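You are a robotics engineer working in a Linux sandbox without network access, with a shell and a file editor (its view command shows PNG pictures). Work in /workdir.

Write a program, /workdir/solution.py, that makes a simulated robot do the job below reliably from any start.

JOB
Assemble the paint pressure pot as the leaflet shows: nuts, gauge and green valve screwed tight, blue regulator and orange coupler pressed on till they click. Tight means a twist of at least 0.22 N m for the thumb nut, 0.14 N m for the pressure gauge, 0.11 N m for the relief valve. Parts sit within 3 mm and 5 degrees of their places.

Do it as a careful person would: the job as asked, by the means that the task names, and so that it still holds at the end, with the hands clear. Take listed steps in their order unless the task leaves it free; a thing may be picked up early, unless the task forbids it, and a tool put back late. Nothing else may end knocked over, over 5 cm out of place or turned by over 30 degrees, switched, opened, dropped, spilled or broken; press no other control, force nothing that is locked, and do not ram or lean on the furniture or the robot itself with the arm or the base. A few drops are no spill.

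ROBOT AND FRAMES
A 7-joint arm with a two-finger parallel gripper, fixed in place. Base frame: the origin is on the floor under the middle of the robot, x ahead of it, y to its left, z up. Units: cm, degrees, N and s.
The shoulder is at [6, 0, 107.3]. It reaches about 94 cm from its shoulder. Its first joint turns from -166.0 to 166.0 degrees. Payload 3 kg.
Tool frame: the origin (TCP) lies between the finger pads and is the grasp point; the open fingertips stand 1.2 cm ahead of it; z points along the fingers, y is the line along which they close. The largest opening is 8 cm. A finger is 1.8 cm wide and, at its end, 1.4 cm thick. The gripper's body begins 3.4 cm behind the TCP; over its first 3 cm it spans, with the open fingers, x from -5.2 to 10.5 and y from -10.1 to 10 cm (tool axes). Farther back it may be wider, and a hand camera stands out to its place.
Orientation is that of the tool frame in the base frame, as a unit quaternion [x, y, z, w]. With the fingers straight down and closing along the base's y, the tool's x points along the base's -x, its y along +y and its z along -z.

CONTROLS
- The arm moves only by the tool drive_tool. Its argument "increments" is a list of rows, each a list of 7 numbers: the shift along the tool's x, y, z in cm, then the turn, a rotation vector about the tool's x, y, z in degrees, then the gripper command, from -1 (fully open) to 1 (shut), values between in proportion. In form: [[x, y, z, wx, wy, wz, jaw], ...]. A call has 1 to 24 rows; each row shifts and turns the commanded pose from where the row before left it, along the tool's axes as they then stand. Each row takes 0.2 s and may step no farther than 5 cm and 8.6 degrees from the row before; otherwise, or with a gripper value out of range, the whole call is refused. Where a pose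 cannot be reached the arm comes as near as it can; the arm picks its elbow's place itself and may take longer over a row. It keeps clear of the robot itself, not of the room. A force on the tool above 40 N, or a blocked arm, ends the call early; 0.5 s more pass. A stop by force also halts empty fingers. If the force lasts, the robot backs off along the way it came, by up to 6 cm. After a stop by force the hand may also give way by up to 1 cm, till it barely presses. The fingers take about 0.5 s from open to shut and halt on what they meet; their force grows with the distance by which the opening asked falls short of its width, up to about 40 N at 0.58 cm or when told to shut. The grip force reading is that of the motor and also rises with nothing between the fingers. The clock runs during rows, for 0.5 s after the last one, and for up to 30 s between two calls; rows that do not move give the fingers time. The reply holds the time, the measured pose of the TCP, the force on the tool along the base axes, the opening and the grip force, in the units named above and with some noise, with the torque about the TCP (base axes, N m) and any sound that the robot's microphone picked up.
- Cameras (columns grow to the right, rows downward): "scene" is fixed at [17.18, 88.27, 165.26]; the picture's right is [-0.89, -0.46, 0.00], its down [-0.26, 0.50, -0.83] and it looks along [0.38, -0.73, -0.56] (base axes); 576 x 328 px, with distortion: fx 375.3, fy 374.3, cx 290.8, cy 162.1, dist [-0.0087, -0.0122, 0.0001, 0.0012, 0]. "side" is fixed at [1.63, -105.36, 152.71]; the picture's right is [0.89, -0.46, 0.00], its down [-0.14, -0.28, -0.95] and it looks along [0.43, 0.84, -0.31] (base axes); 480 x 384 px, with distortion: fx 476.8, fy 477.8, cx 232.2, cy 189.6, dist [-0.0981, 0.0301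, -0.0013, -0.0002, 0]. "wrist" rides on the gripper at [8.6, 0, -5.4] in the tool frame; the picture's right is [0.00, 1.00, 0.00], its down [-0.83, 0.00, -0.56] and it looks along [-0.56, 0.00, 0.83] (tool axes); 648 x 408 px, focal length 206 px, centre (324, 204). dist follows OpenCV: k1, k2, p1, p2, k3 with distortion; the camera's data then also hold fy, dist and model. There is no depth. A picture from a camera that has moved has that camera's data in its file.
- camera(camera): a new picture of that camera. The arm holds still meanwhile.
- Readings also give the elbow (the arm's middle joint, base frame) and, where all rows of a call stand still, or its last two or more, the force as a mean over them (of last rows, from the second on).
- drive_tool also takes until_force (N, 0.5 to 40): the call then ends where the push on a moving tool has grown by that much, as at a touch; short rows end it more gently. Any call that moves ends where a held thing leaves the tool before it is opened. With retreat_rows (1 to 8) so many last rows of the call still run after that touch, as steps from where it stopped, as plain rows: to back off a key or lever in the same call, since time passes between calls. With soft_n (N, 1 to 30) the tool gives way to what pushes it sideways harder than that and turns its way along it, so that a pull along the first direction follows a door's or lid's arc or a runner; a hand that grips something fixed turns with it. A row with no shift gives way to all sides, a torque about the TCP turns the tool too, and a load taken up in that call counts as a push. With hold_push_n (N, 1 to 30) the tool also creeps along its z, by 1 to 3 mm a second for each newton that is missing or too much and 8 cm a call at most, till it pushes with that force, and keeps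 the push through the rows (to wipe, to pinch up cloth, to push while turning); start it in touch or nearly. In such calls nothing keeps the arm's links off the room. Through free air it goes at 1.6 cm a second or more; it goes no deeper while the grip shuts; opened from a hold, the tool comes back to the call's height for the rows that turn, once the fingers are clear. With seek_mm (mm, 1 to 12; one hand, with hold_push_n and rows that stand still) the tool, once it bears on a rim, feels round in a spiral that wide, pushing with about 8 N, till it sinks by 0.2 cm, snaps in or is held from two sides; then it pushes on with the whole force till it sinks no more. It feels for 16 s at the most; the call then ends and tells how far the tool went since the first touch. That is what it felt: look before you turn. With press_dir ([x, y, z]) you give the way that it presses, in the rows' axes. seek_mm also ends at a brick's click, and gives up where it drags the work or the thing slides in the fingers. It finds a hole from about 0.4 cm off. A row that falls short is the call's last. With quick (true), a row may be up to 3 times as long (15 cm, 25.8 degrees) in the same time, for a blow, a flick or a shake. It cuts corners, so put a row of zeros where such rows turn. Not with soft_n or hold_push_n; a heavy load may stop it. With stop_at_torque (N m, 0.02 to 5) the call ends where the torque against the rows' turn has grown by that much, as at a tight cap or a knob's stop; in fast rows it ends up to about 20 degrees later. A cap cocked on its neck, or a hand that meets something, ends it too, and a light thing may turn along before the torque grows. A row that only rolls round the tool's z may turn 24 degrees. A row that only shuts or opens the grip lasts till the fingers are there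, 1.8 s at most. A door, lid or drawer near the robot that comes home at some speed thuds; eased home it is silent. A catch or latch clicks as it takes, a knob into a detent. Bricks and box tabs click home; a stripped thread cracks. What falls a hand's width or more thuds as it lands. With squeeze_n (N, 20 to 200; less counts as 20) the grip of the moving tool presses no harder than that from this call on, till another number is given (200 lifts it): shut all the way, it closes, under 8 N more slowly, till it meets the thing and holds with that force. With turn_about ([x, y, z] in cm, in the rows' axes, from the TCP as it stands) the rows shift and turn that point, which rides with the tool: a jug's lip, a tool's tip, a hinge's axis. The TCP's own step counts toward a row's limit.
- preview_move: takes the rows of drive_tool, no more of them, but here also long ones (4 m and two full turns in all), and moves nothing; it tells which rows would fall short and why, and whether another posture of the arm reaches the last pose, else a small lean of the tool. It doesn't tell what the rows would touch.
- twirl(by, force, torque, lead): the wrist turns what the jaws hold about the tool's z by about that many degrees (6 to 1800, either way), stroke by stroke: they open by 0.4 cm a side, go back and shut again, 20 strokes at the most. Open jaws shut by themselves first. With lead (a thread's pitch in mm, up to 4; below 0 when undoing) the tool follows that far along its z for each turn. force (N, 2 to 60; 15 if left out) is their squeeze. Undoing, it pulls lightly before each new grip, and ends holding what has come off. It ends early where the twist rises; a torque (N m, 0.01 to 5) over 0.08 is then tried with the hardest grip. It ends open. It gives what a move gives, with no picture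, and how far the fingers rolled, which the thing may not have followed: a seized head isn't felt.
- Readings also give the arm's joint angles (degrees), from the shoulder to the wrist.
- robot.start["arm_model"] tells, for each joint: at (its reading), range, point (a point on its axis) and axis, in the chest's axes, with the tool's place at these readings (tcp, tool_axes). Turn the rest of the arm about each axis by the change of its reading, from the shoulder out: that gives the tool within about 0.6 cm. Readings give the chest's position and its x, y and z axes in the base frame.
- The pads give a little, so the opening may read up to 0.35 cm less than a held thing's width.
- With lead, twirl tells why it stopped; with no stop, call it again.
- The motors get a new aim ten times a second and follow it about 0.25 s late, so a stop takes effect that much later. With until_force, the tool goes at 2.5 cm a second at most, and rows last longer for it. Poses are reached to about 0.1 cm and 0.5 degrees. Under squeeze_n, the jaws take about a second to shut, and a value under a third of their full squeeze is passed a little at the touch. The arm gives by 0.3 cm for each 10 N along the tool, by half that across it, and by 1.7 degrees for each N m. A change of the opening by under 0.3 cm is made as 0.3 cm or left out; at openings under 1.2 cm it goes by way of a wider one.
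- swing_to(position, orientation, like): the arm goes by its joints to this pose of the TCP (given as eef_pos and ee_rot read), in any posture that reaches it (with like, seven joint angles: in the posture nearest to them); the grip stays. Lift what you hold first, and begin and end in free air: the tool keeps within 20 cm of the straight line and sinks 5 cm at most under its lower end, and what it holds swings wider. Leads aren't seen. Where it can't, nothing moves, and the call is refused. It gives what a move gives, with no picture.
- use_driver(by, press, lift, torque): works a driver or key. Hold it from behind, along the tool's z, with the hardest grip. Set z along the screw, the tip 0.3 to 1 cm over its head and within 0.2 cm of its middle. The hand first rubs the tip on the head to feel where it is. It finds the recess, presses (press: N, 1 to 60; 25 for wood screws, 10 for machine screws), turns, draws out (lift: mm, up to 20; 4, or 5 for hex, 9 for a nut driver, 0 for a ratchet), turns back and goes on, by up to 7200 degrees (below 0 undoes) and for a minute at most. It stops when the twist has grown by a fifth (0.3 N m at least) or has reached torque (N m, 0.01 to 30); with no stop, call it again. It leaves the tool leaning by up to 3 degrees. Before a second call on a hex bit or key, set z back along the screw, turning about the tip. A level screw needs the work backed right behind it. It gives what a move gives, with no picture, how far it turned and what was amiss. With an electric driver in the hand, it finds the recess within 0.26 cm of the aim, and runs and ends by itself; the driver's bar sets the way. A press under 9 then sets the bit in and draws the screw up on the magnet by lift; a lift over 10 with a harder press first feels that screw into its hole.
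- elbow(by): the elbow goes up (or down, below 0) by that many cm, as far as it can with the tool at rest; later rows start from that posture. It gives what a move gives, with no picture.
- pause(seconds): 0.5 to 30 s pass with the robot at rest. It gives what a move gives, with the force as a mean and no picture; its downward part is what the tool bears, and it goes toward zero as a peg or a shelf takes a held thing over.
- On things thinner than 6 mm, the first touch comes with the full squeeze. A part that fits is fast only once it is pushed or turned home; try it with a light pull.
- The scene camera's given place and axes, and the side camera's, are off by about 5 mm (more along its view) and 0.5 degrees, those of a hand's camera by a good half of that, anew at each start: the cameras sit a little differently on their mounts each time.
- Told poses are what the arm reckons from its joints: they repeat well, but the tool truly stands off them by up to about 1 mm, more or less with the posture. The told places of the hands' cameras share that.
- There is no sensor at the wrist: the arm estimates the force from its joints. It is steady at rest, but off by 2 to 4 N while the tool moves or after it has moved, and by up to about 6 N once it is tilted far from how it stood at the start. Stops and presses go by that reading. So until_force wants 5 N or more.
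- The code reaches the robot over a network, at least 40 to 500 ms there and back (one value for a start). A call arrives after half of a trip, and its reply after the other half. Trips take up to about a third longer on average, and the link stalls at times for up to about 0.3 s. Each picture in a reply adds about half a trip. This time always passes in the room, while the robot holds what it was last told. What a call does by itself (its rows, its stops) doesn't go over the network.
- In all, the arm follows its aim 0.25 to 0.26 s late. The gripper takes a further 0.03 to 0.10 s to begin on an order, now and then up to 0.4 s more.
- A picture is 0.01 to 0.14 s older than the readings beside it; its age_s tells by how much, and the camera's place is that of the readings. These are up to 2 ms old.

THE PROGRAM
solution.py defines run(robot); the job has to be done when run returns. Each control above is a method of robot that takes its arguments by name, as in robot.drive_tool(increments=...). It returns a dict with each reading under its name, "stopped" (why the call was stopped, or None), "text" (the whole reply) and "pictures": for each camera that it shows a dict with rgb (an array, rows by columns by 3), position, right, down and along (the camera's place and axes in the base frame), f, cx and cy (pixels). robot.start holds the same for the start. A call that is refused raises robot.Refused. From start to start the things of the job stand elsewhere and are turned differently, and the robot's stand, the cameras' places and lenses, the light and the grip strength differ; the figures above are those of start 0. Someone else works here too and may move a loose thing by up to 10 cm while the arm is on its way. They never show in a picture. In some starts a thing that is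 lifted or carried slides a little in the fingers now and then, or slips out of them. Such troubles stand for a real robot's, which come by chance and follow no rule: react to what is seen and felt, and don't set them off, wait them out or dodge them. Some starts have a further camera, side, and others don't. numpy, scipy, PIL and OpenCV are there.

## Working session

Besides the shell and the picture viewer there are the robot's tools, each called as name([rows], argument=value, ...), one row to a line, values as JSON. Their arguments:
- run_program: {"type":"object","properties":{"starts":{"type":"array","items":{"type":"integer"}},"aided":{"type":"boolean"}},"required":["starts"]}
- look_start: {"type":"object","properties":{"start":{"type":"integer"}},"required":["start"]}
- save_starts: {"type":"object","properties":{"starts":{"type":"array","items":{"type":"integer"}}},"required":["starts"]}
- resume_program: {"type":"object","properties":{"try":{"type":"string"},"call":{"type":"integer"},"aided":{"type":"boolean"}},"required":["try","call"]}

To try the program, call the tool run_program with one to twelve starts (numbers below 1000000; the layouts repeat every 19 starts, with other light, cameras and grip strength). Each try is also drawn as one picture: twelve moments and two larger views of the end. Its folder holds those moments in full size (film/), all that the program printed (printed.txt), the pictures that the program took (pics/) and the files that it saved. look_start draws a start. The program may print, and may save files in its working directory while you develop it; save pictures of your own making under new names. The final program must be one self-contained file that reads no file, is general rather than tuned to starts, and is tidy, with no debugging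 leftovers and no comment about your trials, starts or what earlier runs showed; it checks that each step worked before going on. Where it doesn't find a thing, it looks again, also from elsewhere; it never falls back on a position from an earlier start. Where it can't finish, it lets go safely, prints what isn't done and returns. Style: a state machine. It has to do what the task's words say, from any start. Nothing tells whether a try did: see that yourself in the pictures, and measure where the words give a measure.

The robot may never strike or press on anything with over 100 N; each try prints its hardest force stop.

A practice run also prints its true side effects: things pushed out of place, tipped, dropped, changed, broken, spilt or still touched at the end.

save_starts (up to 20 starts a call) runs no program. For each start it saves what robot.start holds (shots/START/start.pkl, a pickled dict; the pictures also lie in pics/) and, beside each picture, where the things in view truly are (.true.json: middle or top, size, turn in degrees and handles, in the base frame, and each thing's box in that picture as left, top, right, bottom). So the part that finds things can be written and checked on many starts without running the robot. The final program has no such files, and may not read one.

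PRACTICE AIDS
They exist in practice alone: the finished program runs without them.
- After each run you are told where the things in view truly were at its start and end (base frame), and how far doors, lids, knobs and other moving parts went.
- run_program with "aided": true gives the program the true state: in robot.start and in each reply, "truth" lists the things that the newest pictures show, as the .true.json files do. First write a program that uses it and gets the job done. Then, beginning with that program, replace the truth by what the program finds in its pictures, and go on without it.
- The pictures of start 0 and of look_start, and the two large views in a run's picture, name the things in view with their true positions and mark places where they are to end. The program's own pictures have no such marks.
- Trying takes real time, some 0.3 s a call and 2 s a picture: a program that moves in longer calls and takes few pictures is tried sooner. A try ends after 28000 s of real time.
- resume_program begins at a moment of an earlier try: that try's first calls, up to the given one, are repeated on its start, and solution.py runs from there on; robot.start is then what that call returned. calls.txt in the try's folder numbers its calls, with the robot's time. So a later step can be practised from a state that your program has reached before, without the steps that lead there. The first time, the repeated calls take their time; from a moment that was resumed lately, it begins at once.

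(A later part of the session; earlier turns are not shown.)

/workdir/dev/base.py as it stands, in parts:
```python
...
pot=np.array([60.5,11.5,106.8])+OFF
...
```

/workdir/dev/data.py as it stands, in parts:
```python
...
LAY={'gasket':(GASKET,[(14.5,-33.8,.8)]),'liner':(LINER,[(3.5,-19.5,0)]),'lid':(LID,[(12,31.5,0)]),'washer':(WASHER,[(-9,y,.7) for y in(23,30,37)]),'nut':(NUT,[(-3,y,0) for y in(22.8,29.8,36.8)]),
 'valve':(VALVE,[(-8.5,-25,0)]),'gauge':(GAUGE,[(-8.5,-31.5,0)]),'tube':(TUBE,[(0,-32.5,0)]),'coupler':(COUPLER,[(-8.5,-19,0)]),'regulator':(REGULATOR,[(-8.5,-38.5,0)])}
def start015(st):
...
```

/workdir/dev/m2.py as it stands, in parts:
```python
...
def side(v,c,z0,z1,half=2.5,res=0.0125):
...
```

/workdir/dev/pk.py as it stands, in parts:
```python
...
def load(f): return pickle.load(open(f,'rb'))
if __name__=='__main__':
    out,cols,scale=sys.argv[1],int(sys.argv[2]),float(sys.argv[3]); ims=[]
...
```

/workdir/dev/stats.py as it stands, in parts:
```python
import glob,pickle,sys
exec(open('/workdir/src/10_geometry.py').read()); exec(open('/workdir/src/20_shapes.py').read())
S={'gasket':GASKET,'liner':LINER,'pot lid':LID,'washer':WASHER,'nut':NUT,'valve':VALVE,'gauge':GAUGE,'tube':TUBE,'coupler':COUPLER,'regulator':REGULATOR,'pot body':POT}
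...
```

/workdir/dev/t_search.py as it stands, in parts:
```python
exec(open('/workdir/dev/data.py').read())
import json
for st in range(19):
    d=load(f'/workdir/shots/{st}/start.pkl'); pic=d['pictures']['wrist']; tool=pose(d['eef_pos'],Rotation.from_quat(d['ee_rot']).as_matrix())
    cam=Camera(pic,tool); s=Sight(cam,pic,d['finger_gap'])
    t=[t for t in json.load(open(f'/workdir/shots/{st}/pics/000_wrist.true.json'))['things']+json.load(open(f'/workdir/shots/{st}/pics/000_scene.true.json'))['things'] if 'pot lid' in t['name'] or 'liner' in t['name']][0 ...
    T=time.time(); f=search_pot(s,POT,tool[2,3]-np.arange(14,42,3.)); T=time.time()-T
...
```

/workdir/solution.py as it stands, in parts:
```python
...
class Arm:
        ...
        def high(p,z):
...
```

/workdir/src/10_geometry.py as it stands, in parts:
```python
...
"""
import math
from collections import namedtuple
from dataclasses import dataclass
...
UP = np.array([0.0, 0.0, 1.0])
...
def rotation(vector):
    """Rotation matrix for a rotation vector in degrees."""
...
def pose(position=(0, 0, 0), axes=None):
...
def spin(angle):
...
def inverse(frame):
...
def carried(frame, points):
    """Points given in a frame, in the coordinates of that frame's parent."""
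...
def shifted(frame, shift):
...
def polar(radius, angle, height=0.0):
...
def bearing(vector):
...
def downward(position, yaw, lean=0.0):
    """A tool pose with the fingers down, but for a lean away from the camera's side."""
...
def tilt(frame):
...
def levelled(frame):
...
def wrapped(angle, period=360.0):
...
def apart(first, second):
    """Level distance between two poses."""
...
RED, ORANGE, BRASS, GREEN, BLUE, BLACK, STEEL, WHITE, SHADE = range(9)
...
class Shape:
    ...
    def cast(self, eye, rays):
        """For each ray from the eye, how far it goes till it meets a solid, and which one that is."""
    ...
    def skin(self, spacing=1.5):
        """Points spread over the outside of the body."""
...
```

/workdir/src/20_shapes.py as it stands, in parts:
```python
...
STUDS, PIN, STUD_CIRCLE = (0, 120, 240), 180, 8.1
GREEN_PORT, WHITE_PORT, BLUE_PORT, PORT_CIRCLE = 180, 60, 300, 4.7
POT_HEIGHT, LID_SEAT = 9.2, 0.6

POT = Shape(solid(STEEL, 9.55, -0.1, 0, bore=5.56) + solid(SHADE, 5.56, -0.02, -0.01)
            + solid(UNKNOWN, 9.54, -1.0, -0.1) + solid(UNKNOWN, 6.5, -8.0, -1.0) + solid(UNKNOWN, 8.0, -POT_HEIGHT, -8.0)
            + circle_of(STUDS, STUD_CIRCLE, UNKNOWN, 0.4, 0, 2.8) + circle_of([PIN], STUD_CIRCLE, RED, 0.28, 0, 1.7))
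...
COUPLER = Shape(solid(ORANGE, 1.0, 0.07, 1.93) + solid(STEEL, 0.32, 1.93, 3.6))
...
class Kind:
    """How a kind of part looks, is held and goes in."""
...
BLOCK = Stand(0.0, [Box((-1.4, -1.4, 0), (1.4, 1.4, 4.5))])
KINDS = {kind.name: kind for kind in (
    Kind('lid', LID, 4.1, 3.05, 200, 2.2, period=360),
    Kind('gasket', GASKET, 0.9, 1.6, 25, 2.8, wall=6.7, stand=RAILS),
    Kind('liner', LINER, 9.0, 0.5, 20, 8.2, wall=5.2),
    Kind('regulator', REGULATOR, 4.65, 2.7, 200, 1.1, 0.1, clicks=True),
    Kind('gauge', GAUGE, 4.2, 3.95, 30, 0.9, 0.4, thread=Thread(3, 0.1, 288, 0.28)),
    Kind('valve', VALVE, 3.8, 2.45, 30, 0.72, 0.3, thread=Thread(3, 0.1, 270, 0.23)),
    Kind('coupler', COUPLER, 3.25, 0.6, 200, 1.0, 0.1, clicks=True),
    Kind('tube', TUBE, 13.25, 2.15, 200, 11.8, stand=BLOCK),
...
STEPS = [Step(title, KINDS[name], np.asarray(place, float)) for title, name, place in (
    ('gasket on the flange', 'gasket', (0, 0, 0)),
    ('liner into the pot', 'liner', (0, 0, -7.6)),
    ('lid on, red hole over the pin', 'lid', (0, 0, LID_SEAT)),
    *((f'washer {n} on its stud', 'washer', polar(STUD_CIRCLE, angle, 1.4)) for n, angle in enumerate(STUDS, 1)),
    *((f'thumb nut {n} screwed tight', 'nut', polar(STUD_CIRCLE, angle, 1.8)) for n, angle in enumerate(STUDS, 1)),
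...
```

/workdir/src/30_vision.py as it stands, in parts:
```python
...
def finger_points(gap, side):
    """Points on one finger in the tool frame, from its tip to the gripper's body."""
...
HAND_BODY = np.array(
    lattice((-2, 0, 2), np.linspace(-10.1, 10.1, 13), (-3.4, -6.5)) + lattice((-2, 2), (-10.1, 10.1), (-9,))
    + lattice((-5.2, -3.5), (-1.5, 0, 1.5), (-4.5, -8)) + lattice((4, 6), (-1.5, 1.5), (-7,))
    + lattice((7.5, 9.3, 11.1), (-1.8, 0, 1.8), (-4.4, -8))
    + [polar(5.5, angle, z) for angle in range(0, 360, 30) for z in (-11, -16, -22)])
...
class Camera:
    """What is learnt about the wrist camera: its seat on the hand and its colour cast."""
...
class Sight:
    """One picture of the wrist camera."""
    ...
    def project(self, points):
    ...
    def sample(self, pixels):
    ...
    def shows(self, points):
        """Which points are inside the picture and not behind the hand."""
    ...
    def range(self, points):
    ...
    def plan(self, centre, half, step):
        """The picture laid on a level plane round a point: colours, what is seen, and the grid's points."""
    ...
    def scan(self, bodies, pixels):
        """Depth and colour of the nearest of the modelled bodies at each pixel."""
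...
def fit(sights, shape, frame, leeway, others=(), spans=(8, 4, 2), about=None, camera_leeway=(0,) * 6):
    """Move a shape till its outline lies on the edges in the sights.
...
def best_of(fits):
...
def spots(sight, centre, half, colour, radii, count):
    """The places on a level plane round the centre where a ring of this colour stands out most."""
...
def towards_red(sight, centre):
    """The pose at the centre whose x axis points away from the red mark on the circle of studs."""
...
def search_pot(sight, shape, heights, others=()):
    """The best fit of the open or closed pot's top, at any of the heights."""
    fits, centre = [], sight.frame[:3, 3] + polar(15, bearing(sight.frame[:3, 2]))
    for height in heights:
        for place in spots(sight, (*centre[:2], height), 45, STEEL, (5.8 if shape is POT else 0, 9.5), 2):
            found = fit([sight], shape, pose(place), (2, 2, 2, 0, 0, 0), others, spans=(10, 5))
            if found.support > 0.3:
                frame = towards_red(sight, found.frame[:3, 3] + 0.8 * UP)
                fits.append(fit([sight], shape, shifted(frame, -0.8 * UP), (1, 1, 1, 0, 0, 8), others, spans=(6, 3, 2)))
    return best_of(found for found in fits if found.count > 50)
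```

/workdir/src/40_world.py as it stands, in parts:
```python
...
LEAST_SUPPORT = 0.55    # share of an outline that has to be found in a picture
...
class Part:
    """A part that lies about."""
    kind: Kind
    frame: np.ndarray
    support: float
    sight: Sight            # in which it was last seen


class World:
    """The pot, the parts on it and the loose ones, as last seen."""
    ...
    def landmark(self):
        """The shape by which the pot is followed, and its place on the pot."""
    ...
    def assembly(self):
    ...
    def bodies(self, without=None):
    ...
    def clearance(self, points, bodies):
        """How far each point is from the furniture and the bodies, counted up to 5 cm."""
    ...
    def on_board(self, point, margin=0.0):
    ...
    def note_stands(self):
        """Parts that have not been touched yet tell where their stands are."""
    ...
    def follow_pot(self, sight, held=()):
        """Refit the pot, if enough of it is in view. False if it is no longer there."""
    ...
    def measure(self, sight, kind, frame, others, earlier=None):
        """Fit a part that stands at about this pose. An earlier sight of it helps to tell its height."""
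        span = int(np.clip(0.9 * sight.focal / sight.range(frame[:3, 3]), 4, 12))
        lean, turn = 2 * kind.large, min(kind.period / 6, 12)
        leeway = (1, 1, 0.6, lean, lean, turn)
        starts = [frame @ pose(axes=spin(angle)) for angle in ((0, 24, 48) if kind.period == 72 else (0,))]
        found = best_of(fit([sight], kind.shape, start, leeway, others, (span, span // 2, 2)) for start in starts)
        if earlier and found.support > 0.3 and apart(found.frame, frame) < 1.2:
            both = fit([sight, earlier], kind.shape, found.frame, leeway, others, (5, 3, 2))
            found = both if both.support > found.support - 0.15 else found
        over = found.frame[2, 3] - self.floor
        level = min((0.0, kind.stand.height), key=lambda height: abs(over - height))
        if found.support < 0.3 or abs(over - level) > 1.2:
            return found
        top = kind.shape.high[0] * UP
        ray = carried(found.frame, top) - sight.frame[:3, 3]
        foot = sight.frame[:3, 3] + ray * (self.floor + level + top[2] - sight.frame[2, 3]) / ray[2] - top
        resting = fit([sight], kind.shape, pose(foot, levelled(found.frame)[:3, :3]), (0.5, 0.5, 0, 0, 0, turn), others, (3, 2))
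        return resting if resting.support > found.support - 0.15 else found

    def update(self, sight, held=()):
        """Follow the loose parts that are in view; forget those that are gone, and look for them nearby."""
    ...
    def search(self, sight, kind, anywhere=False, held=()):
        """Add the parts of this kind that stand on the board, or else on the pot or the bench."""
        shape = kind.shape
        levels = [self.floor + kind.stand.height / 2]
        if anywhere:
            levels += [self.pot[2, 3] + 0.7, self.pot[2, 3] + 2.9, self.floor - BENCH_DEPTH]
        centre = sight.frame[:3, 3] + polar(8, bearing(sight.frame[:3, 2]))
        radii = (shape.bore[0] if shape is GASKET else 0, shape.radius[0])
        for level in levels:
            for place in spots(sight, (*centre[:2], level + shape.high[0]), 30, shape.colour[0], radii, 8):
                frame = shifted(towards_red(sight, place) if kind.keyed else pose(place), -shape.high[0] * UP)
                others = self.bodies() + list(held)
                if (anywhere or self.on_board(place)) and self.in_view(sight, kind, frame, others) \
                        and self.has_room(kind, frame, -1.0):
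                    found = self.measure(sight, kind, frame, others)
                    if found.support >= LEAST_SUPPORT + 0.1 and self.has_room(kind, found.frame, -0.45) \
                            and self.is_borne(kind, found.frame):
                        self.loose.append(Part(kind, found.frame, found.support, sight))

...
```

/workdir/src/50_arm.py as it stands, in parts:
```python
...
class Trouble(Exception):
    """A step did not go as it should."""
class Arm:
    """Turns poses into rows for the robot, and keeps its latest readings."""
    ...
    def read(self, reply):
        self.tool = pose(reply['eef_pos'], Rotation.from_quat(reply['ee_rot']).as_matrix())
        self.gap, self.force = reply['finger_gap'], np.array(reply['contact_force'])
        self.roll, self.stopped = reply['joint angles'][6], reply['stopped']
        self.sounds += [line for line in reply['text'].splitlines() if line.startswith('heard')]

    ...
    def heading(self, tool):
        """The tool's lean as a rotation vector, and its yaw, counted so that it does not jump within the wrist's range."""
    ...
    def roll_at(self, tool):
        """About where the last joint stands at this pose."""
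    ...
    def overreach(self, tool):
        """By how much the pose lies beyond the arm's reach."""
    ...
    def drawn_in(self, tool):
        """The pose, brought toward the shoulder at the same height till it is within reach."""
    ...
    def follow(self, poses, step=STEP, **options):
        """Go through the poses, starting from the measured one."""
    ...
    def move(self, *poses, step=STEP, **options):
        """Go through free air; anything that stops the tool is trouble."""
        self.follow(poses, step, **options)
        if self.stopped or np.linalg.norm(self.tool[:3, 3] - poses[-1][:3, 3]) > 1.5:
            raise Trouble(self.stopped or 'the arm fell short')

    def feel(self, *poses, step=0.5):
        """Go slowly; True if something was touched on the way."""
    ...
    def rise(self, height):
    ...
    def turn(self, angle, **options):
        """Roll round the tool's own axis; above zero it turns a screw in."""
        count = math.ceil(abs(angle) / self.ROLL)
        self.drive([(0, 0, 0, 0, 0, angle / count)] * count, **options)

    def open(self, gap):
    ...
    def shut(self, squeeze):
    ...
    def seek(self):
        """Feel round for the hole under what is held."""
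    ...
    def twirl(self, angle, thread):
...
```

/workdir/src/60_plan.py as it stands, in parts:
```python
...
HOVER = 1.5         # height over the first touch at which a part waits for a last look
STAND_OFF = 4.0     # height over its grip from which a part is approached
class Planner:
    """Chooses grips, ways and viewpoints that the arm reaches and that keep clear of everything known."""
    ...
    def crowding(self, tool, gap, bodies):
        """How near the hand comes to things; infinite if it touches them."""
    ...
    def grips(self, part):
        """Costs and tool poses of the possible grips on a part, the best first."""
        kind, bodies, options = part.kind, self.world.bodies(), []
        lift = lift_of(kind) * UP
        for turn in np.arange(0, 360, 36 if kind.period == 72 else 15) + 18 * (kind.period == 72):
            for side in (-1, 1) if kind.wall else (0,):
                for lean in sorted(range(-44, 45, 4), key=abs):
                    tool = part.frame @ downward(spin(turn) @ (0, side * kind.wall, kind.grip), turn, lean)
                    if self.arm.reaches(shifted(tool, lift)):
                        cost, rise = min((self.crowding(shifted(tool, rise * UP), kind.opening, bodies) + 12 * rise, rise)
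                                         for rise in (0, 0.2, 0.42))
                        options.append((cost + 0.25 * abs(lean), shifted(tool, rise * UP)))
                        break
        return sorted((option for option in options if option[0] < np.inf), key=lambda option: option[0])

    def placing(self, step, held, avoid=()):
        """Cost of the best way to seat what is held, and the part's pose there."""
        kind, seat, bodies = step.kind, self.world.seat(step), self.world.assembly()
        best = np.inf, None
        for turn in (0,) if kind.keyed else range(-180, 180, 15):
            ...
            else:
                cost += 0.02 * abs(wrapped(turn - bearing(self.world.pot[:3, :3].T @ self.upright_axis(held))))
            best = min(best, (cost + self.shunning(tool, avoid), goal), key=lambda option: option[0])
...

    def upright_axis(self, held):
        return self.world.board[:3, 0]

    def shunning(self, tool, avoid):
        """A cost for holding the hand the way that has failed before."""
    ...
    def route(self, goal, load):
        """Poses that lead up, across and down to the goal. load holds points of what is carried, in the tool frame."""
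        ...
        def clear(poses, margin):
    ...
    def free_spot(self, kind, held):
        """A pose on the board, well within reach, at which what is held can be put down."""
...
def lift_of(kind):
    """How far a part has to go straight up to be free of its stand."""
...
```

```bash
cd /workdir && python3 - <<'E'
s=open('src/60_plan.py').read()
s=s.replace("cost += 0.02 * abs(wrapped(turn - bearing(self.world.pot[:3, :3].T @ self.upright_axis(held))))","cost += 0.02 * abs(turn)")
s=s.replace('''    def upright_axis(self, held):
        return self.world.board[:3, 0]

''','')
s=s.replace("options.append((cost + 0.25 * abs(lean), shifted","options.append((cost + 0.25 * abs(lean) + 0.15 * max(lean, 0), shifted")
open('src/60_plan.py','w').write(s)
s=open('src/40_world.py').read()
s=s.replace("((0, 24, 48) if","((0, 24, -24) if")
s=s.replace("frame = shifted(towards_red(sight, place) if kind.keyed else pose(place), -shape.high[0] * UP)","frame = towards_red(sight, place) if kind.keyed else pose(place, self.board[:3, :3])\n                frame = shifted(frame, -shape.high[0] * UP)")
open('src/40_world.py','w').write(s)
s=open('src/30_vision.py').read()
s=s.replace("(5.8 if shape is POT else 0, 9.5), 2)","(0, 9.5), 3)")
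open('src/30_vision.py','w').write(s)
s=open('src/20_shapes.py').read()
s=s.replace("Kind('coupler', COUPLER, 3.25, 0.6, 200,","Kind('coupler', COUPLER, 1.7, 1.95, 200,")
open('src/20_shapes.py','w').write(s)
E
cat > src/70_machine.py <<'E'
# ---------------------------------------------------------------- the state machine

class State(Enum):
    FIND_POT = auto()
    CALIBRATE = auto()
    SURVEY = auto()
    CHOOSE = auto()
    SEARCH = auto()
    APPROACH = auto()
    GRASP = auto()
    CARRY = auto()
    REFIND_POT = auto()
    INSERT = auto()
    START_THREAD = auto()
    SCREW = auto()
    TIGHTEN = auto()
    REGRIP = auto()
    RELEASE = auto()
    PRESS = auto()
    VERIFY = auto()
    SET_DOWN = auto()
    RECOVER = auto()
    FINISH = auto()


class Progress:
    """How far the present step of the leaflet has got."""

    MOST_TRIES = 16

    def __init__(self):
        self.tries = 0          # fresh starts and troubles
        self.misses = 0         # times that the part did not go in
        self.failed = []        # tool poses that did not work
        self.part = None        # the loose part that is to be used
        self.grip = None        # the tool's pose on it
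        self.held = None        # its pose in the tool frame, while it is held
        self.goal = None        # its pose when seated
        self.last_seen = None   # where to begin a search for it
        self.turned = 0.0       # degrees screwed in
        self.fast = False       # it was felt to be tight or heard to click


class Assembly:
    """Each state is a method of the same name that returns the next state."""

    def __init__(self, robot):
        self.robot, self.arm = robot, Arm(robot)
        self.camera = Camera(robot.start['pictures']['wrist'], self.arm.tool)
        self.home = self.arm.tool
        self.world = self.plan = None
        self.now = Progress()

    def run(self):
        state = State.FIND_POT
        while state:
            try:
                state = getattr(self, state.name.lower())()
            except (Trouble, self.robot.Refused) as trouble:
                print(f'{state.name}: {trouble}')
                self.now.tries += 1
                state = State.RECOVER if self.now.tries <= Progress.MOST_TRIES else State.FINISH

    # ------------------------------------------------------------ shared by the states

    @property
    def left(self):
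        return STEPS[len(self.world.done):] if self.world else STEPS

    @property
    def step(self):
        return self.left[0]

    @property
    def kind(self):
        return self.step.kind

    def in_hand(self):
        """What is held, as a list of bodies."""
        return [] if self.now.held is None else [(self.kind.shape, self.arm.tool @ self.now.held)]

    def load(self):
        return np.empty((0, 3)) if self.now.held is None else carried(self.now.held, self.kind.shape.skin(2.5))

    def height(self):
        """How far what is held stands over its seat."""
        return (self.arm.tool @ self.now.held)[2, 3] - self.now.goal[2, 3]

    def look(self):
        sight = Sight(self.camera, self.robot.camera(camera='wrist')['pictures']['wrist'], self.arm.gap)
        self.arm.tool = sight.tool
        return sight

    def travel(self, goal):
        self.arm.move(*self.plan.route(goal, self.load()), goal)

    def look_at(self, target, turn=0):
        """A picture of the target, or None if there is no place to take it from."""
        viewpoint = self.plan.viewpoint(target, turn, self.load())
        if viewpoint is None:
            return None
        self.travel(viewpoint)
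        return self.look()

    def take_hold(self, squeeze):
        self.arm.shut(squeeze)
        if abs(self.arm.gap - self.kind.width) > 0.35:
            raise Trouble(f'the jaws closed to {self.arm.gap} cm, not on the {self.kind.name}')

    # ------------------------------------------------------------ getting to know the place

    def find_pot(self):
        arm, height = self.arm, self.home[2, 3]
        sight = Sight(self.camera, self.robot.start['pictures']['wrist'], arm.gap)
        for turn in (0, 35, 70, 35, 0, -35, -70, -35):
            found = search_pot(sight, POT, height - np.arange(14, 42, 3))
            if found.support >= LEAST_SUPPORT:
                centre = found.frame[:3, 3]
                above = centre + polar(-3, arm.azimuth(centre), max(height - centre[2], 19))
                arm.move(*[arm.drawn_in(downward(above, arm.azimuth(centre), -12))] * 2)
                found = search_pot(self.look(), POT, [centre[2]])
                if found.support >= 0.75:
                    self.world = World(found.frame)
                    self.plan = Planner(arm, self.world)
                    return State.CALIBRATE
            azimuth = arm.azimuth(self.home[:3, 3]) + turn
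            arm.move(*[downward(arm.shoulder + polar(42, azimuth, height - arm.shoulder[2]), azimuth)] * 2)
            sight = self.look()
        print('The pot is nowhere to be seen.')
        return State.FINISH

    def calibrate(self):
        """Four views of the pot give its pose, the camera's true seat on the hand and its colour cast."""
        centre, sights = self.world.pot[:3, 3], []
        azimuth = self.arm.azimuth(centre)
        for out, up, turn, lean in ((-2, 16, 0, -15), (1, 11, -70, 0), (-3, 8, 0, 20), (1, 11, 80, 0)):
            self.travel(self.arm.drawn_in(downward(centre + polar(out, azimuth, up), azimuth + turn, lean)))
            sights.append(self.look())
        self.camera.correction = np.eye(4)
        found = fit(sights, POT, self.world.pot, (2, 2, 2, 0, 0, 10), spans=(12, 6, 3, 2, 2),
                    camera_leeway=(0.3, 0.3, 0.3, 0.4, 0.4, 0.4))
        if found.support < 0.8:
            self.camera.correction, self.world = np.eye(4), None
            raise Trouble('the views of the pot do not agree')
        flange = carried(found.frame, [polar(radius, angle) for radius in (6.3, 7, 9) for angle in range(5, 360, 10)])
        steel = np.median(np.vstack([sight.sample(sight.project(flange)[None])[0][sight.shows(flange)] for sight in sights]), 0)
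        self.camera.gains = np.clip(FLANGE_COLOUR / steel, 0.7, 1.4).astype(np.float32)
        self.world = World(found.frame)
        self.plan = Planner(self.arm, self.world)
        return State.SURVEY

    def survey(self):
        """Find the parts on both sides of the pot."""
        world = self.world
        for target in ((0, 29), (0, -29), (12, -32), (-6, -22), (-6, 22), (12, 32)):
            if sight := self.look_at(carried(world.board, (*target, 4))):
                world.update(sight)
                for kind in KINDS.values():
                    world.search(sight, kind)
            if not Counter(step.kind for step in STEPS) - Counter(part.kind for part in world.loose):
                break
        world.note_stands()
        return State.CHOOSE

    def refind_pot(self):
        """The pot is not where it was: look for it from above."""
        world = self.world
        shape, place = world.landmark()
        top = world.pot @ place
        hang = max(self.load()[:, 2], default=1.2)
        for offset in ((0, 0), (-3, 14), (-3, -14), (-12, 0)):
            above = top[:3, 3] + world.board[:3, :3] @ (*offset, hang + 12)
            self.travel(self.arm.drawn_in(pose(above, self.arm.tool[:3, :3])))
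            sight = self.look()
            found = search_pot(sight, shape, [top[2, 3]], self.in_hand())
            if found.support >= LEAST_SUPPORT and abs(found.frame[2, 3] - top[2, 3]) < 1.5:
                world.pot = shifted(found.frame, (top[2, 3] - found.frame[2, 3]) * UP) @ inverse(place)
                if world.follow_pot(sight, self.in_hand()):
                    return State.CARRY if self.in_hand() else State.REGRIP if self.now.turned else State.VERIFY
        raise Trouble('the pot is out of sight')

    # ------------------------------------------------------------ fetching a part

    def choose(self):
        now = self.now
        now.tries += 1
        if not self.left or now.tries > Progress.MOST_TRIES:
            return State.FINISH
        parts = [part for part in self.world.loose if part.kind is self.kind]
        if not parts:
            return State.SEARCH
        now.part = min(parts, key=lambda part: apart(part.frame, self.world.pot) + 10 * part.refusals)
        now.last_seen = now.part.frame[:3, 3]
        return State.APPROACH

    def search(self):
        """Look round the part's last place, then over the pot and all of the board."""
        world, now = self.world, self.now
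        last = world.pot[:3, 3] if now.last_seen is None else now.last_seen
        places = [carried(world.board, (x, y, 3)) for x, y in (
            (0, 0), (-10, 0), (-7, 17), (-7, 34), (10, 32), (24, 34), (-7, -17), (-7, -34), (10, -32), (24, -34))]
        places.sort(key=lambda place: np.linalg.norm(place - last))
        for turn, place in [(0, last), (90, last)] + [(turn, place) for turn in (0, 110) for place in places]:
            if sight := self.look_at(np.array([*place[:2], world.floor + 3]), turn):
                world.update(sight)
                world.search(sight, self.kind, anywhere=True)
                if any(part.kind is self.kind for part in world.loose):
                    return State.CHOOSE
        print(f'No {self.kind.name} is to be seen.')
        return State.FINISH

    def approach(self):
        """Go over the part and see that it is still there."""
        now = self.now
        now.grip = self.plan.grasp(now.part, self.step, now.failed)
        if now.grip is None:
            now.part.refusals += 1
            if sight := self.look_at(now.part.frame[:3, 3] + 3 * UP, 60 * (now.tries % 3)):
                self.world.update(sight)
            raise Trouble(f'there is no room to grip the {self.kind.name}')
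        self.arm.jaw = 1 - self.kind.opening / 4
        self.travel(self.arm.drawn_in(shifted(now.grip, (STAND_OFF + 5) * UP)))
        return State.GRASP if self.keeps_still(1.0) else State.CHOOSE

    def keeps_still(self, limit):
        """Look at the chosen part, and move the grip with it. False if it is gone or the grip no longer suits."""
        now, before = self.now, self.now.part.frame
        self.world.update(self.look())
        if now.part not in self.world.loose or np.abs(now.part.frame - before)[:3, 3].max() > limit:
            return False
        now.grip = now.part.frame @ inverse(before) @ now.grip
        return self.plan.crowding(shifted(now.grip, 0.1 * UP), self.kind.opening, self.world.bodies()) < np.inf

    def grasp(self):
        arm, now, kind = self.arm, self.now, self.kind
        self.travel(shifted(now.grip, STAND_OFF * UP))
        earlier = now.part.sight
        if not self.keeps_still(0.8):
            return State.CHOOSE
        now.failed.append(now.grip)
        if now.part.sight is earlier:
            raise Trouble(f'the {kind.name} is hidden from here')
        if arm.feel(shifted(now.grip, 2.5 * UP), shifted(now.grip, 0.6 * UP)):
            raise Trouble('the fingers met something')
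        if arm.feel(now.grip, step=0.15):
            arm.move(shifted(arm.tool, 0.1 * UP))
        self.take_hold(kind.squeeze)
        now.failed.pop()
        now.held = inverse(arm.tool) @ now.part.frame
        now.held[1, 3] = (inverse(now.grip) @ now.part.frame)[1, 3]     # the jaws centre what they close on
        self.world.loose.remove(now.part)
        arm.rise(lift_of(kind))
        return State.CARRY

    def carry(self):
        """Take the part over its seat, and measure both in one picture."""
        now, world = self.now, self.world
        goal = self.plan.placing(self.step, now.held, now.failed)[1]
        if goal is None:
            return State.SET_DOWN
        turn = inverse(world.seat(self.step)) @ goal
        self.travel(shifted(goal, (self.kind.entry + HOVER) * UP) @ inverse(now.held))
        sight = self.look()
        if not self.measure_held(sight):
            raise Trouble(f'the {self.kind.name} does not sit in the hand as it should')
        if not world.follow_pot(sight, self.in_hand()):
            now.tries += 1
            return State.REFIND_POT if now.tries <= Progress.MOST_TRIES else State.FINISH
        now.goal = world.seat(self.step) @ turn
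        if self.kind.thread and np.linalg.norm(self.arm.heading(now.goal @ inverse(now.held))[0]) > 12:
            return State.SET_DOWN
        return State.INSERT

    def measure_held(self, sight):
        """Fit the part in the hand, where it may have slid down or turned."""
        kind, frame = self.kind, sight.tool @ self.now.held
        about = pose(sight.tool[:3, 3], spin(bearing(sight.tool[:3, 1]) - 90))
        if kind.large:
            leeway, spans = (0.3, 0.2, 0.3, 3, 3, 4), (10, 5, 3, 2)
        else:
            leeway, spans = (0.1, 0.1, 0.3, 0.6, 0.4 if kind.stand is BLOCK else 1.5, kind.period / 9), (5, 3, 2)
        changes = [(0.0, pose())] + [(0.04, pose(slide * UP)) for slide in (-0.3, -0.6, -0.9, 0.3)]
        changes += [(0.1, pose(axes=rotation((0, angle, 0)))) for angle in (-12, -6, -3, 3, 6, 12)]
        changes += [(0.06, pose(axes=spin(angle))) for angle in (-12, -6, 6, 12) if kind.large]
        fits = []
        for doubt, change in changes:
            found = fit([sight], kind.shape, about @ change @ inverse(about) @ frame, leeway, (), spans, about)
            fits.append(found._replace(support=found.support - doubt))
        found = best_of(fits)
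        if found.support >= 0.4:
            self.now.held = inverse(sight.tool) @ found.frame
        return found.support >= 0.4

    def set_down(self):
        """Put the part on the board, to take it afresh."""
        arm, now, kind = self.arm, self.now, self.kind
        spot = now.part.frame if kind.stand is BLOCK else self.plan.free_spot(kind, now.held)
        if spot is None:
            raise Trouble(f'there is no free place for the {kind.name}')
        tool = spot @ inverse(now.held)
        self.travel(shifted(tool, lift_of(kind) * UP))
        if not arm.feel(shifted(tool, 1.0 * UP)):
            arm.feel(shifted(tool, -0.3 * UP), step=0.12)
        elif kind.stand is BLOCK:
            arm.seek()
            arm.feel(shifted(arm.tool, (tool[2, 3] - arm.tool[2, 3]) * UP))
        self.world.loose.append(Part(kind, pose((arm.tool @ now.held)[:3, 3], spot[:3, :3]), 0.0, None))
        now.held, now.misses = None, 0
        arm.open(kind.opening)
        arm.rise(STAND_OFF)
        return State.CHOOSE

    # ------------------------------------------------------------ fitting it

    def insert(self):
        arm, now, kind = self.arm, self.now, self.kind
        if kind.keyed:
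            now.goal = now.goal @ pose(axes=spin((0, 0.6, -0.6)[now.misses % 3]))
        tool = now.goal @ inverse(now.held)
        now.misses += 1
        for over in (1.1, 0.85, 0.6, 0.35):
            if arm.feel(shifted(tool, (kind.entry + over) * UP)):
                raise Trouble(f'the {kind.name} met something over its seat')
            error = inverse(now.goal) @ arm.tool @ now.held
            if over < 1 and np.linalg.norm(error[:2, 3]) + kind.keyed * STUD_CIRCLE * abs(error[1, 0]) < 0.05:
                break
        lowest = self.plan.lowest(self.step, tool)
        end = lowest - 0.25 * (lowest == kind.rest)
        slack = min(0.3, (kind.entry - kind.rest) / 2)
        if not arm.feel(shifted(tool, max(kind.entry - 0.5, end) * UP), step=0.12):
            self.sink(end)
        if self.height() > lowest + slack:
            arm.seek()
            self.sink(end)
        if self.height() > lowest + slack + 0.15:
            now.failed.append(tool)
            raise Trouble(f'the {kind.name} stays {self.height():.1f} cm over its seat')
        return State.START_THREAD if kind.thread else State.RELEASE

    def sink(self, end):
        """Lower what is held straight down to this height over its seat, or till it bears on something."""
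        for height, step in ((end + 0.6, 0.4), (end, 0.12)):
            if self.height() > height + 0.05:
                if self.arm.feel(shifted(self.arm.tool, (height - self.height()) * UP), step=step):
                    return

    def start_thread(self):
        """Turn the part about its own axis without letting go, and try it with a light pull."""
        arm, now = self.arm, self.now
        axis, start, roll = pose((arm.tool @ now.held)[:3, 3]), arm.tool, arm.roll
        angles = np.arange(0, arm.roll_range[1] - 12 - roll, 8)
        arm.follow([axis @ pose(-(0.08 + self.kind.thread.pitch * angle / 360) * UP, spin(-angle)) @ inverse(axis) @ start
                    for angle in angles], stop_at_torque=0.4)
        turned, before = arm.roll - roll, arm.tool
        arm.feel(shifted(before, 0.6 * UP), step=0.1)
        if arm.tool[2, 3] - before[2, 3] > 0.4:
            raise Trouble('the thread did not take')
        now.turned, now.grip = turned, before
        now.goal = pose((*(before @ now.held)[:2, 3], now.goal[2, 3]))
        now.held = None
        arm.move(before)
        return State.SCREW

    def on_thread(self):
        """The upright tool pose on the part that is being screwed in, with the wrist's roll as it stands."""
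        kind = self.kind
        height = kind.grip + max(kind.rest - kind.thread.pitch * self.now.turned / 360, 0)
        return downward(self.now.goal[:3, 3] + height * UP, self.arm.heading(self.arm.tool)[1])

    def screw(self):
        """Long strokes with a light grip, till about half a turn is left."""
        arm, now, thread = self.arm, self.now, self.kind.thread
        while (left := 360 * thread.turns - 130 - now.turned) > 60:
            arm.open(self.kind.opening)
            arm.turn(-min(thread.stroke, arm.roll - arm.roll_range[0] - 15))
            arm.move(self.on_thread())
            self.take_hold(20)
            roll = arm.roll
            arm.turn(min(left, arm.roll_range[1] - 12 - roll), stop_at_torque=0.35)
            now.turned += arm.roll - roll
            if arm.stopped and arm.roll - roll < 60:
                break
        return State.TIGHTEN

    def tighten(self):
        arm, now, kind = self.arm, self.now, self.kind
        arm.open(kind.opening)
        arm.turn(-kind.thread.stroke / 2 if arm.roll > 0 else 0)
        for _ in range(5):
            arm.move(self.on_thread())
            arm.twirl(240, kind.thread)
            if arm.gap < kind.width - 0.5:
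                raise Trouble(f'the {kind.name} is not between the jaws')
            if 'rose to the torque' in (arm.stopped or ''):
                now.fast = True
                return State.RELEASE
        raise Trouble(f'the {kind.name} does not come tight')

    def regrip(self):
        """After trouble with a part on its thread: see whether it is still there, and go back to it."""
        arm, now = self.arm, self.now
        sight = self.look()
        if not self.world.follow_pot(sight):
            return State.REFIND_POT
        if self.seated(sight, self.kind.rest + 0.3) is None:
            now.turned = 0
            return State.CHOOSE
        now.goal = self.world.seat(self.step)
        self.travel(shifted(self.on_thread(), STAND_OFF * UP))
        if arm.feel(self.on_thread()):
            raise Trouble('the fingers met something')
        return State.SCREW

    def release(self):
        arm, now = self.arm, self.now
        if now.held is not None:
            now.goal = pose((*(arm.tool @ now.held)[:2, 3], now.goal[2, 3]))
            now.held = None
        now.last_seen = now.goal[:3, 3]
        arm.open(self.kind.opening)
        arm.rise(STAND_OFF + 0.5)
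        return State.PRESS if self.kind.clicks else State.VERIFY

    def press(self):
        """Push on the part's top with a fingertip, harder each time, till it clicks."""
        arm, now = self.arm, self.now
        top = now.goal[:3, 3] + (self.kind.shape.height + self.kind.rest) * UP
        touch = downward(top + 1.2 * UP, arm.heading(arm.tool)[1]) @ pose((0, 0.55, 0))
        arm.shut(200)
        arm.move(shifted(touch, 1.0 * UP))
        arm.sounds.clear()
        for force, step in ((24, 0.1), (36, 0.1), (38, 0.25), (38, 0.5)):
            arm.move(shifted(touch, 0.4 * UP))
            arm.follow([shifted(touch, -2.0 * UP)], step, until_force=force)
            depth = touch[2, 3] - arm.tool[2, 3]
            arm.follow([shifted(arm.tool, 1.0 * UP)])
            now.fast = any('snap' in sound or 'click' in sound for sound in arm.sounds)
            if now.fast or depth > 0.8:
                break
        arm.rise(2)
        arm.open(self.kind.opening)
        if not now.fast:
            raise Trouble(f'the {self.kind.name} did not click')
        return State.VERIFY

    def seated(self, sight, highest=0.3):
        """The part's pose if the picture shows it on its seat, no higher over it than given."""
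        kind, seat = self.kind, self.world.seat(self.step)
        lean = 2 * kind.large
        starts = [seat @ pose(axes=spin(angle)) for angle in ((0, 24, -24) if kind.period == 72 else (0,))]
        found = best_of(fit([sight], kind.shape, start, (0.2, 0.2, 0.3, lean, lean, min(kind.period / 6, 12)),
                            self.world.assembly(), (8, 4, 2)) for start in starts)
        good = (found.support >= 0.45 and apart(found.frame, seat) < 0.3 + 0.3 * kind.keyed
                and found.frame[2, 3] - seat[2, 3] < highest and tilt(found.frame) < 2.5)
        return found.frame if good else None

    def verify(self):
        """Look at the part on its seat, if need be from a second side."""
        world, step = self.world, self.step
        for turn in (None, 40, 150):
            sight = self.look() if turn is None else self.look_at(world.seat(step)[:3, 3] * (1, 1, 0) + (world.pot[2, 3] - 2) * UP, turn)
            if not sight:
                continue
            if not step.kind.keyed and not world.follow_pot(sight, [(step.kind.shape, world.seat(step))]):
                continue
            if self.seated(sight) is not None or (self.now.fast and turn):
                world.done.append(step)
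                world.follow_pot(sight)
                self.now = Progress()
                print(f'Done: {step.title}.')
                return State.CHOOSE
        raise Trouble(f'the {step.kind.name} is not on its seat')

    # ------------------------------------------------------------ trouble, and the end

    def recover(self):
        """Get the hand into free air, and take up the step where it can be taken up."""
        arm, now = self.arm, self.now
        if self.world is None:
            arm.move(arm.drawn_in(shifted(arm.tool, (self.home[2, 3] - arm.tool[2, 3]) * UP)))
            return State.FIND_POT
        if now.held is not None and arm.gap < self.kind.width / 2:
            now.last_seen, now.held = (arm.tool @ now.held)[:3, 3], None
        if now.held is None:
            arm.open(self.kind.opening)
            arm.rise(STAND_OFF)
            return State.REGRIP if now.turned else State.CHOOSE
        if now.goal is not None and apart(arm.tool @ now.held, now.goal) < 3:
            arm.rise(max(self.kind.entry + HOVER - self.height(), 0.5))
        return State.SET_DOWN if now.misses >= 4 or now.tries % 6 == 0 else State.CARRY

    def finish(self):
        """Let go of whatever is held, clear the hand and report."""
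        for action in (self.put_away, self.withdraw):
            try:
                action()
            except (Trouble, self.robot.Refused) as trouble:
                print(f'FINISH: {trouble}')
        print('Not done: ' + '; '.join(step.title for step in self.left) if self.left else 'The pot is assembled.')

    def put_away(self):
        if self.now.held is not None and self.arm.gap > self.kind.width / 2:
            self.set_down()

    def withdraw(self):
        if self.left:
            self.now.held = None
            self.arm.open(self.kind.opening)
        self.arm.rise(STAND_OFF)
        if self.world:
            self.travel(self.home)


def run(robot):
    Assembly(robot).run()
E
python3 - <<'E'
s=open('/workdir/src/10_geometry.py').read()
s=s.replace("from collections import namedtuple","from collections import Counter, namedtuple")
open('/workdir/src/10_geometry.py','w').write(s)
s=open('/workdir/src/40_world.py').read()
s=s.replace("    sight: Sight            # in which it was last seen\n","    sight: Sight            # in which it was last seen\n    refusals: int = 0       # times that no grip on it was found\n")
open('/workdir/src/40_world.py','w').write(s)
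s=open('/workdir/src/20_shapes.py').read()
s=s.replace("POT_HEIGHT, LID_SEAT = 9.2, 0.6\n","POT_HEIGHT, LID_SEAT = 9.2, 0.6\nFLANGE_COLOUR = np.array([153.0, 142.0, 135.5])\n")
open('/workdir/src/20_shapes.py','w').write(s)
s=open('/workdir/src/50_arm.py').read()
s=s.replace('''        count = math.ceil(abs(angle) / self.ROLL)
''','''        count = max(1, math.ceil(abs(angle) / self.ROLL))
''')
open('/workdir/src/50_arm.py','w').write(s)
E
python3 dev/t_search.py; python3 dev/t_survey.py | cut -c1-60
```

```text
0 [ 37. -12. 136.] None 0.0 0 0.35
1 [ 46.  12. 135.] (array([-0.281, -0.202,  0.412]), -0.3) 0.94 402 0.49
2 [ 53. -10. 131.] (array([0.288, 0.101, 0.046]), 0.7) 0.96 395 0.48
3 [  2.  49. 135.] (array([-14.249,  29.988,  -7.486]), 3.8) 0.54 266 0.47
4 [ 24.  33. 133.] (array([-14.05 ,  30.228,  -8.619]), 5.0) 0.48 178 0.41
5 [ 29.  41. 135.] (array([ 0.16 , -0.038,  0.189]), -0.1) 0.99 436 0.54
6 [ 13.  54. 128.] (array([-14.176,  30.406,  -8.588]), 4.2) 0.53 305 0.43
7 [ 35.  31. 135.] (array([12.018, 30.885, -8.411]), 3.1) 0.55 255 0.43
8 [ 48.   3. 133.] (array([ 0.119, -0.723,  0.435]), 134.8) 0.67 129 0.41
9 [ 27.  30. 135.] (array([-0.066,  0.338, -0.269]), -1.0) 1.0 429 0.44
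10 [ 48.  27. 135.] (array([-0.302,  0.106,  0.191]), -0.1) 0.98 400 0.55
11 [ 17.  40. 126.] (array([-14.306,  30.732,  -7.974]), 3.5) 0.5 336 0.43
12 [ 16.  38. 135.] (array([-14.346,  30.736,  -7.361]), 3.5) 0.51 263 0.44
13 [ 46.  16. 132.] (array([ 0.378, -0.394,  0.165]), 134.9) 0.9 198 0.32
14 [ 55.   8. 128.] (array([ 0.392, -0.408, -0.202]), 135.0) 0.77 143 0.45
15 [ 30.  24. 129.] (array([ 31.918,  -5.866, -11.744]), 135.9) 0.36 179 0.3
16 [ 32.  42. 131.] (array([ 0.22 , -0.05 ,  0.083]), -0.3) 0.95 440 0.32
17 [ 55.  -6. 131.] (array([ 0.135, -0.047, -0.237]), 0.7) 0.97 349 0.27
18 [ 46.  -5. 136.] (array([0.226, 0.224, 0.046]), -0.2) 0.9 168 0.29
20 14 2.1 lid 0.99, nut 1.00, nut 1.00, nut 1.00, was 1.00 [
22 11 1.8 lid 0.99, nut 1.00, nut 1.00, nut 1.00, gas 0.80, 
25 14 2.2 lid 0.99, nut 1.00, nut 1.00, nut 1.00, was 0.91, 
27 14 2.1 lid 1.00, nut 1.00, nut 1.00, nut 1.00, was 0.94, 
29 14 2.1 lid 0.98, nut 1.00, nut 1.00, nut 1.00, was 1.00, 
30 14 2.2 lid 0.99, nut 1.00, nut 1.00, nut 1.00, was 0.91, 
34 14 2.3 lid 0.98, nut 1.00, nut 1.00, nut 1.00, was 1.00, 
36 14 2.0 lid 0.99, nut 1.00, nut 1.00, nut 1.00, was 1.00 [
```

```bash
cd /workdir && python3 - <<'E'
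s=open('src/30_vision.py').read()
s=s.replace('''    for height in heights:
        for place in spots(sight, (*centre[:2], height), 45, STEEL, (0, 9.5), 3):
''','''    for height, hollow in itertools.product(heights, (5.8, 0)):
        for place in spots(sight, (*centre[:2], height), 45, STEEL, (hollow, 9.5), 2):
''')
open('src/30_vision.py','w').write(s)
s=open('src/10_geometry.py').read()
s=s.replace("import math\n","import itertools\nimport math\n")
open('src/10_geometry.py','w').write(s)
s=open('src/70_machine.py').read()
s=s.replace('''np.arange(14, 42, 3))
            if found.support >= LEAST_SUPPORT:''','''np.arange(14, 42, 3))
            if found.support >= 0.6:''')
open('src/70_machine.py','w').write(s)
E
python3 dev/t_search.py | awk '{print $1,$(NF-2),$NF}' | tr '\n' ';'
cat > dev/mock.py <<'E'
"""Kinematic stand-in for checking logic and planning offline: python3 dev/mock.py layout [seed]"""
exec(open('/workdir/dev/data.py').read())
import json,copy
RGB=np.array([(150,50,42),(190,100,40),(175,135,45),(60,150,80),(45,75,150),(40,40,42),(153,142,135),(205,205,205),(45,45,45),(110,108,105),(150,140,133)],np.float32)
class Mock:
    class Refused(Exception): pass
    def __init__(s,st,seed=0):
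        d=load(f'/workdir/shots/{st}/start.pkl'); s.rng=np.random.default_rng(seed); s.seed=seed
        T=json.load(open(f'/workdir/shots/{st}/pics/000_wrist.true.json'))['things']+json.load(open(f'/workdir/shots/{st}/pics/000_scene.true.json'))['things']
        t=[t for t in T if 'pot lid' in t['name'] or 'liner' in t['name']][0]; B=spin(t['yaw']+90)
        c=np.array(t['centre'])-B@((12,31.5,0) if 'lid' in t['name'] else (3.5,-19.5,0))
        s.w=World(pose((*c[:2],106.8),B)); s.w.loose=[Part(KINDS[n],s.w.board@pose(p),1,None) for n,(sh,P) in LAY.items() for p in P]; s.w.note_stands()
        s.tool=pose(d['eef_pos'],Rotation.from_quat(d['ee_rot']).as_matrix()); s.mount=Camera(d['pictures']['wrist'],s.tool).mount
        s.gap=8.;s.t=0;s.calls=0;s.pics=0;s.held=None;s.turned={};s.snapped=set();s.start=d;s.arm=Arm(s);s.j7=s.arm.roll_at(s.tool);s.worst={};s.moves=2 if seed else 0;s.drops=2 if seed else 0
        s.start=dict(d,**s.reply()); s.start['pictures']=s.camera('wrist')['pictures']
    def reply(s,stopped=None,text=''):
        s.calls+=1;s.t+=0.8
        return {'eef_pos':s.tool[:3,3].round(2).tolist(),'ee_rot':Rotation.from_matrix(s.tool[:3,:3]).as_quat().round(4).tolist(),'finger_gap':s.gap,'contact_force':[0,0,0],'moment':[0,0,0],'joint angles':[0]*6+[s.j7],'stopped':stopped,'text':text,'t':s.t}
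    def camera(s,camera):
        s.pics+=1;s.t+=0.6
        C=s.tool@s.mount; pic=dict(position=C[:3,3],right=C[:3,0],down=C[:3,1],along=C[:3,2],f=206.2,cx=324.,cy=204.,rgb=np.zeros((408,648,3),np.uint8))
        cam=Camera(pic,s.tool); S=Sight(cam,pic,s.gap); px=np.stack(np.meshgrid(np.arange(648),np.arange(408)),-1).reshape(-1,2).astype(float)
        dep,col=S.scan(s.w.bodies(),px); im=RGB[col]; im[np.isinf(dep)]=(126,103,79); im=im.reshape(408,648,3); im[int(S.last_row)+10:]=200
        pic['rgb']=(cv2.GaussianBlur(im,(0,0),.6)+s.rng.normal(0,1.5,im.shape)).clip(0,255).astype(np.uint8); return {'pictures':{'wrist':pic}}
    def seat_of(s,p):
        L=[st for st in STEPS if st.kind is p.kind and apart(s.w.seat(st),p.frame)<1.5]
        return s.w.seat(L[0]) if L else None
    def bottom(s,p):
        seat=s.seat_of(p);k=p.kind
        if seat is None:
            return s.w.floor+(k.stand.height if any(apart(s.w.board@pose(q),p.frame)<0.6 for q in LAY[k.name][1]) else 0)
        if apart(seat,p.frame)>0.15 and p.frame[2,3]>seat[2,3]+k.entry-0.2: return seat[2,3]+k.entry
        return seat[2,3]+(max(k.rest-k.thread.pitch*s.turned.get(p,0)/360,0) if k.thread else 0 if p in s.snapped else k.rest)
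    def let_go(s):
        p=s.held[0]; p.frame=levelled(p.frame); p.frame[2,3]=s.bottom(p); s.held=None
    def drive_tool(s,increments,until_force=None,seek_mm=None,**kw):
        assert 1<=len(increments)<=24; text=''
        if seek_mm and s.held:
            p=s.held[0];seat=s.seat_of(p);d=seat[:3,3]-p.frame[:3,3];print('   [seek]',d.round(2));d[2]=-.2;s.tool=shifted(s.tool,d);p.frame=s.tool@s.held[1];s.t+=6;return s.reply('it sank')
        for r in increments:
            sh,tu=np.linalg.norm(r[:3]),np.linalg.norm(r[3:6]); pure=not any(r[:5])
            if sh>5 or tu>(24.001 if pure else 8.6) or abs(r[6])>1: raise s.Refused(f'row {r}')
            new=s.tool@pose(r[:3],rotation(r[3:6])); s.t+=max(.2,sh/2.5 if until_force else 0)
            if s.arm.overreach(new)>1.3: print('   [SHORT]',new[:3,3]); return s.reply('fell short')
            j7=s.j7+wrapped(s.arm.roll_at(new)-s.j7)
            if not -209<j7<119: print('   [J7]',j7); return s.reply('fell short')
            if r[6]<1:
                if s.held: s.let_go()
                s.gap=4*(1-r[6])
            elif not s.held and s.gap>0:
                s.t+=.8;s.gap=0
                for p in s.w.loose:
                    l=carried(inverse(p.frame),s.tool[:3,3])
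                    if abs(np.hypot(*l[:2])-p.kind.wall)<.7 and abs(l[2]-p.kind.grip)<.8: s.held=(p,inverse(s.tool)@p.frame);s.gap=p.kind.width
            stop=None
            if s.held:
                p=s.held[0];old=p.frame;p.frame=new@s.held[1];b=s.bottom(p);seat=s.seat_of(p)
                if p.kind.thread and seat is not None and p.frame[2,3]<seat[2,3]+p.kind.rest+.1 or p in s.turned:
                    if abs(j7-s.j7)>2: s.turned[p]=s.turned.get(p,0)+j7-s.j7
                    if p in s.turned and until_force and p.frame[2,3]>b+.15: stop='force'
                elif p.frame[2,3]<b-.02:
                    if until_force: stop='force'
                    else: print('   [RAM]',p.kind.name,p.frame[2,3]-b)
                    new=shifted(new,(b-p.frame[2,3])*UP);p.frame=new@s.held[1]
                if stop and p in s.turned: p.frame=old;new=s.tool
                if s.drops and sh>2 and seat is None and p.kind.name!='tube' and s.rng.random()<.02 and s.w.clearance(carried(pose((*p.frame[:2,3],s.w.floor+1)),p.kind.shape.skin()),s.w.bodies(p)).min()>.9:
                    print('   [drop]',p.kind.name);s.drops-=1;s.let_go();s.gap=0;s.tool=new;s.j7=j7;return s.reply('the held thing left the tool')
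            elif s.gap==0:
                for p in s.w.loose:
                    top=p.frame[2,3]+p.kind.shape.height+1.2
                    if p.kind.clicks and apart(p.frame,new)<1 and new[2,3]<top:
                        new[2,3]=top;stop='force'
                        if p not in s.snapped and until_force>25: s.snapped.add(p);text='heard: snap';p.frame[2,3]-=.1
            elif s.moves and sh>2:
                for p in s.w.loose:
                    if p.kind.stand.height==0 and p.kind.name!='tube' and s.seat_of(p) is None and apart(p.frame,new)<6 and s.rng.random()<.03:
                        f=shifted(p.frame,polar(s.rng.uniform(5,10),s.rng.uniform(0,360)))
                        if s.w.on_board(f[:3,3],p.kind.shape.extent) and s.w.clearance(carried(shifted(f,UP),p.kind.shape.skin()),s.w.bodies(p)).min()>.95: p.frame=f;s.moves-=1;print('   [moved]',p.kind.name)
            s.tool=new;s.j7=j7
            grip=s.held[0] if s.held else None
            c=s.w.clearance(carried(new,np.vstack([HAND_BODY,finger_points(s.gap,1),finger_points(s.gap,-1)])),s.w.bodies(grip)).min()
            if c<0.03 and s.gap>0 or sh>1 and c<0.8: print('   [NEAR]',round(c,2),new[:3,3].round(1),round(sh,1),round(s.gap,1))
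            if grip and sh>1:
                c=s.w.clearance(carried(grip.frame,grip.kind.shape.skin()),s.w.bodies(grip)).min()
                if c<0.6: print('   [LOAD NEAR]',grip.kind.name,round(c,2))
            if stop: return s.reply(stop,text)
        return s.reply(None,text)
    def twirl(s,by,force,torque,lead):
        p=min(s.turned,key=lambda p:apart(p.frame,s.tool)); need=360*p.kind.thread.turns-s.turned[p]; s.turned[p]+=min(by,need); s.t+=20; p.frame[2,3]=s.bottom(p); s.gap=p.kind.width+1.6
        return s.reply('the twist at the wrist rose to the torque asked for' if need<by else None)
if __name__=='__main__':
    for st in sys.argv[1].split(','):
        T=time.time(); m=Mock(int(st),int(sys.argv[2]) if len(sys.argv)>2 else 0); print('== layout',st)
        import builtins
        _p=builtins.print
        def print(*a):
            if not str(a[0]).startswith('Done'): _p(*a)
        run(m); print('sim',round(m.t),'calls',m.calls,'pics',m.pics,'real',round(time.time()-T),'off',[(p.kind.name,(p.frame[:3,3]-m.seat_of(p)[:3,3]).round(2)) for p in m.w.loose if m.seat_of(p) is not None and np.linalg.norm(p.frame[:3,3]-m.seat_of(p)[:3,3])>.13])
E
timeout 500 python3 dev/mock.py 0 2>&1 | tail -40
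```

```text
0 0.88 0.34;1 0.94 0.71;2 0.96 0.77;3 0.77 0.6;4 0.96 0.65;5 0.99 0.71;6 0.86 0.65;7 0.83 0.81;8 0.67 0.73;9 1.0 0.82;10 0.98 0.8;11 0.92 0.55;12 0.85 0.74;13 0.9 0.78;14 0.77 0.66;15 0.94 0.69;16 0.95 0.83;17 0.97 0.63;18 0.9 0.72;== layout 0
START_THREAD: the thread did not take
RECOVER: force
RECOVER: force
RECOVER: force
RECOVER: force
RECOVER: force
RECOVER: force
RECOVER: force
RECOVER: force
RECOVER: force
RECOVER: force
RECOVER: force
RECOVER: force
RECOVER: force
RECOVER: force
RECOVER: force
Not done: thumb nut 1 screwed tight; thumb nut 2 screwed tight; thumb nut 3 screwed tight; green relief valve screwed tight; pressure gauge screwed tight; pickup tube through the lid; orange coupler clicked on; blue regulator clicked on
sim 295 calls 127 pics 38 real 27 off []
```

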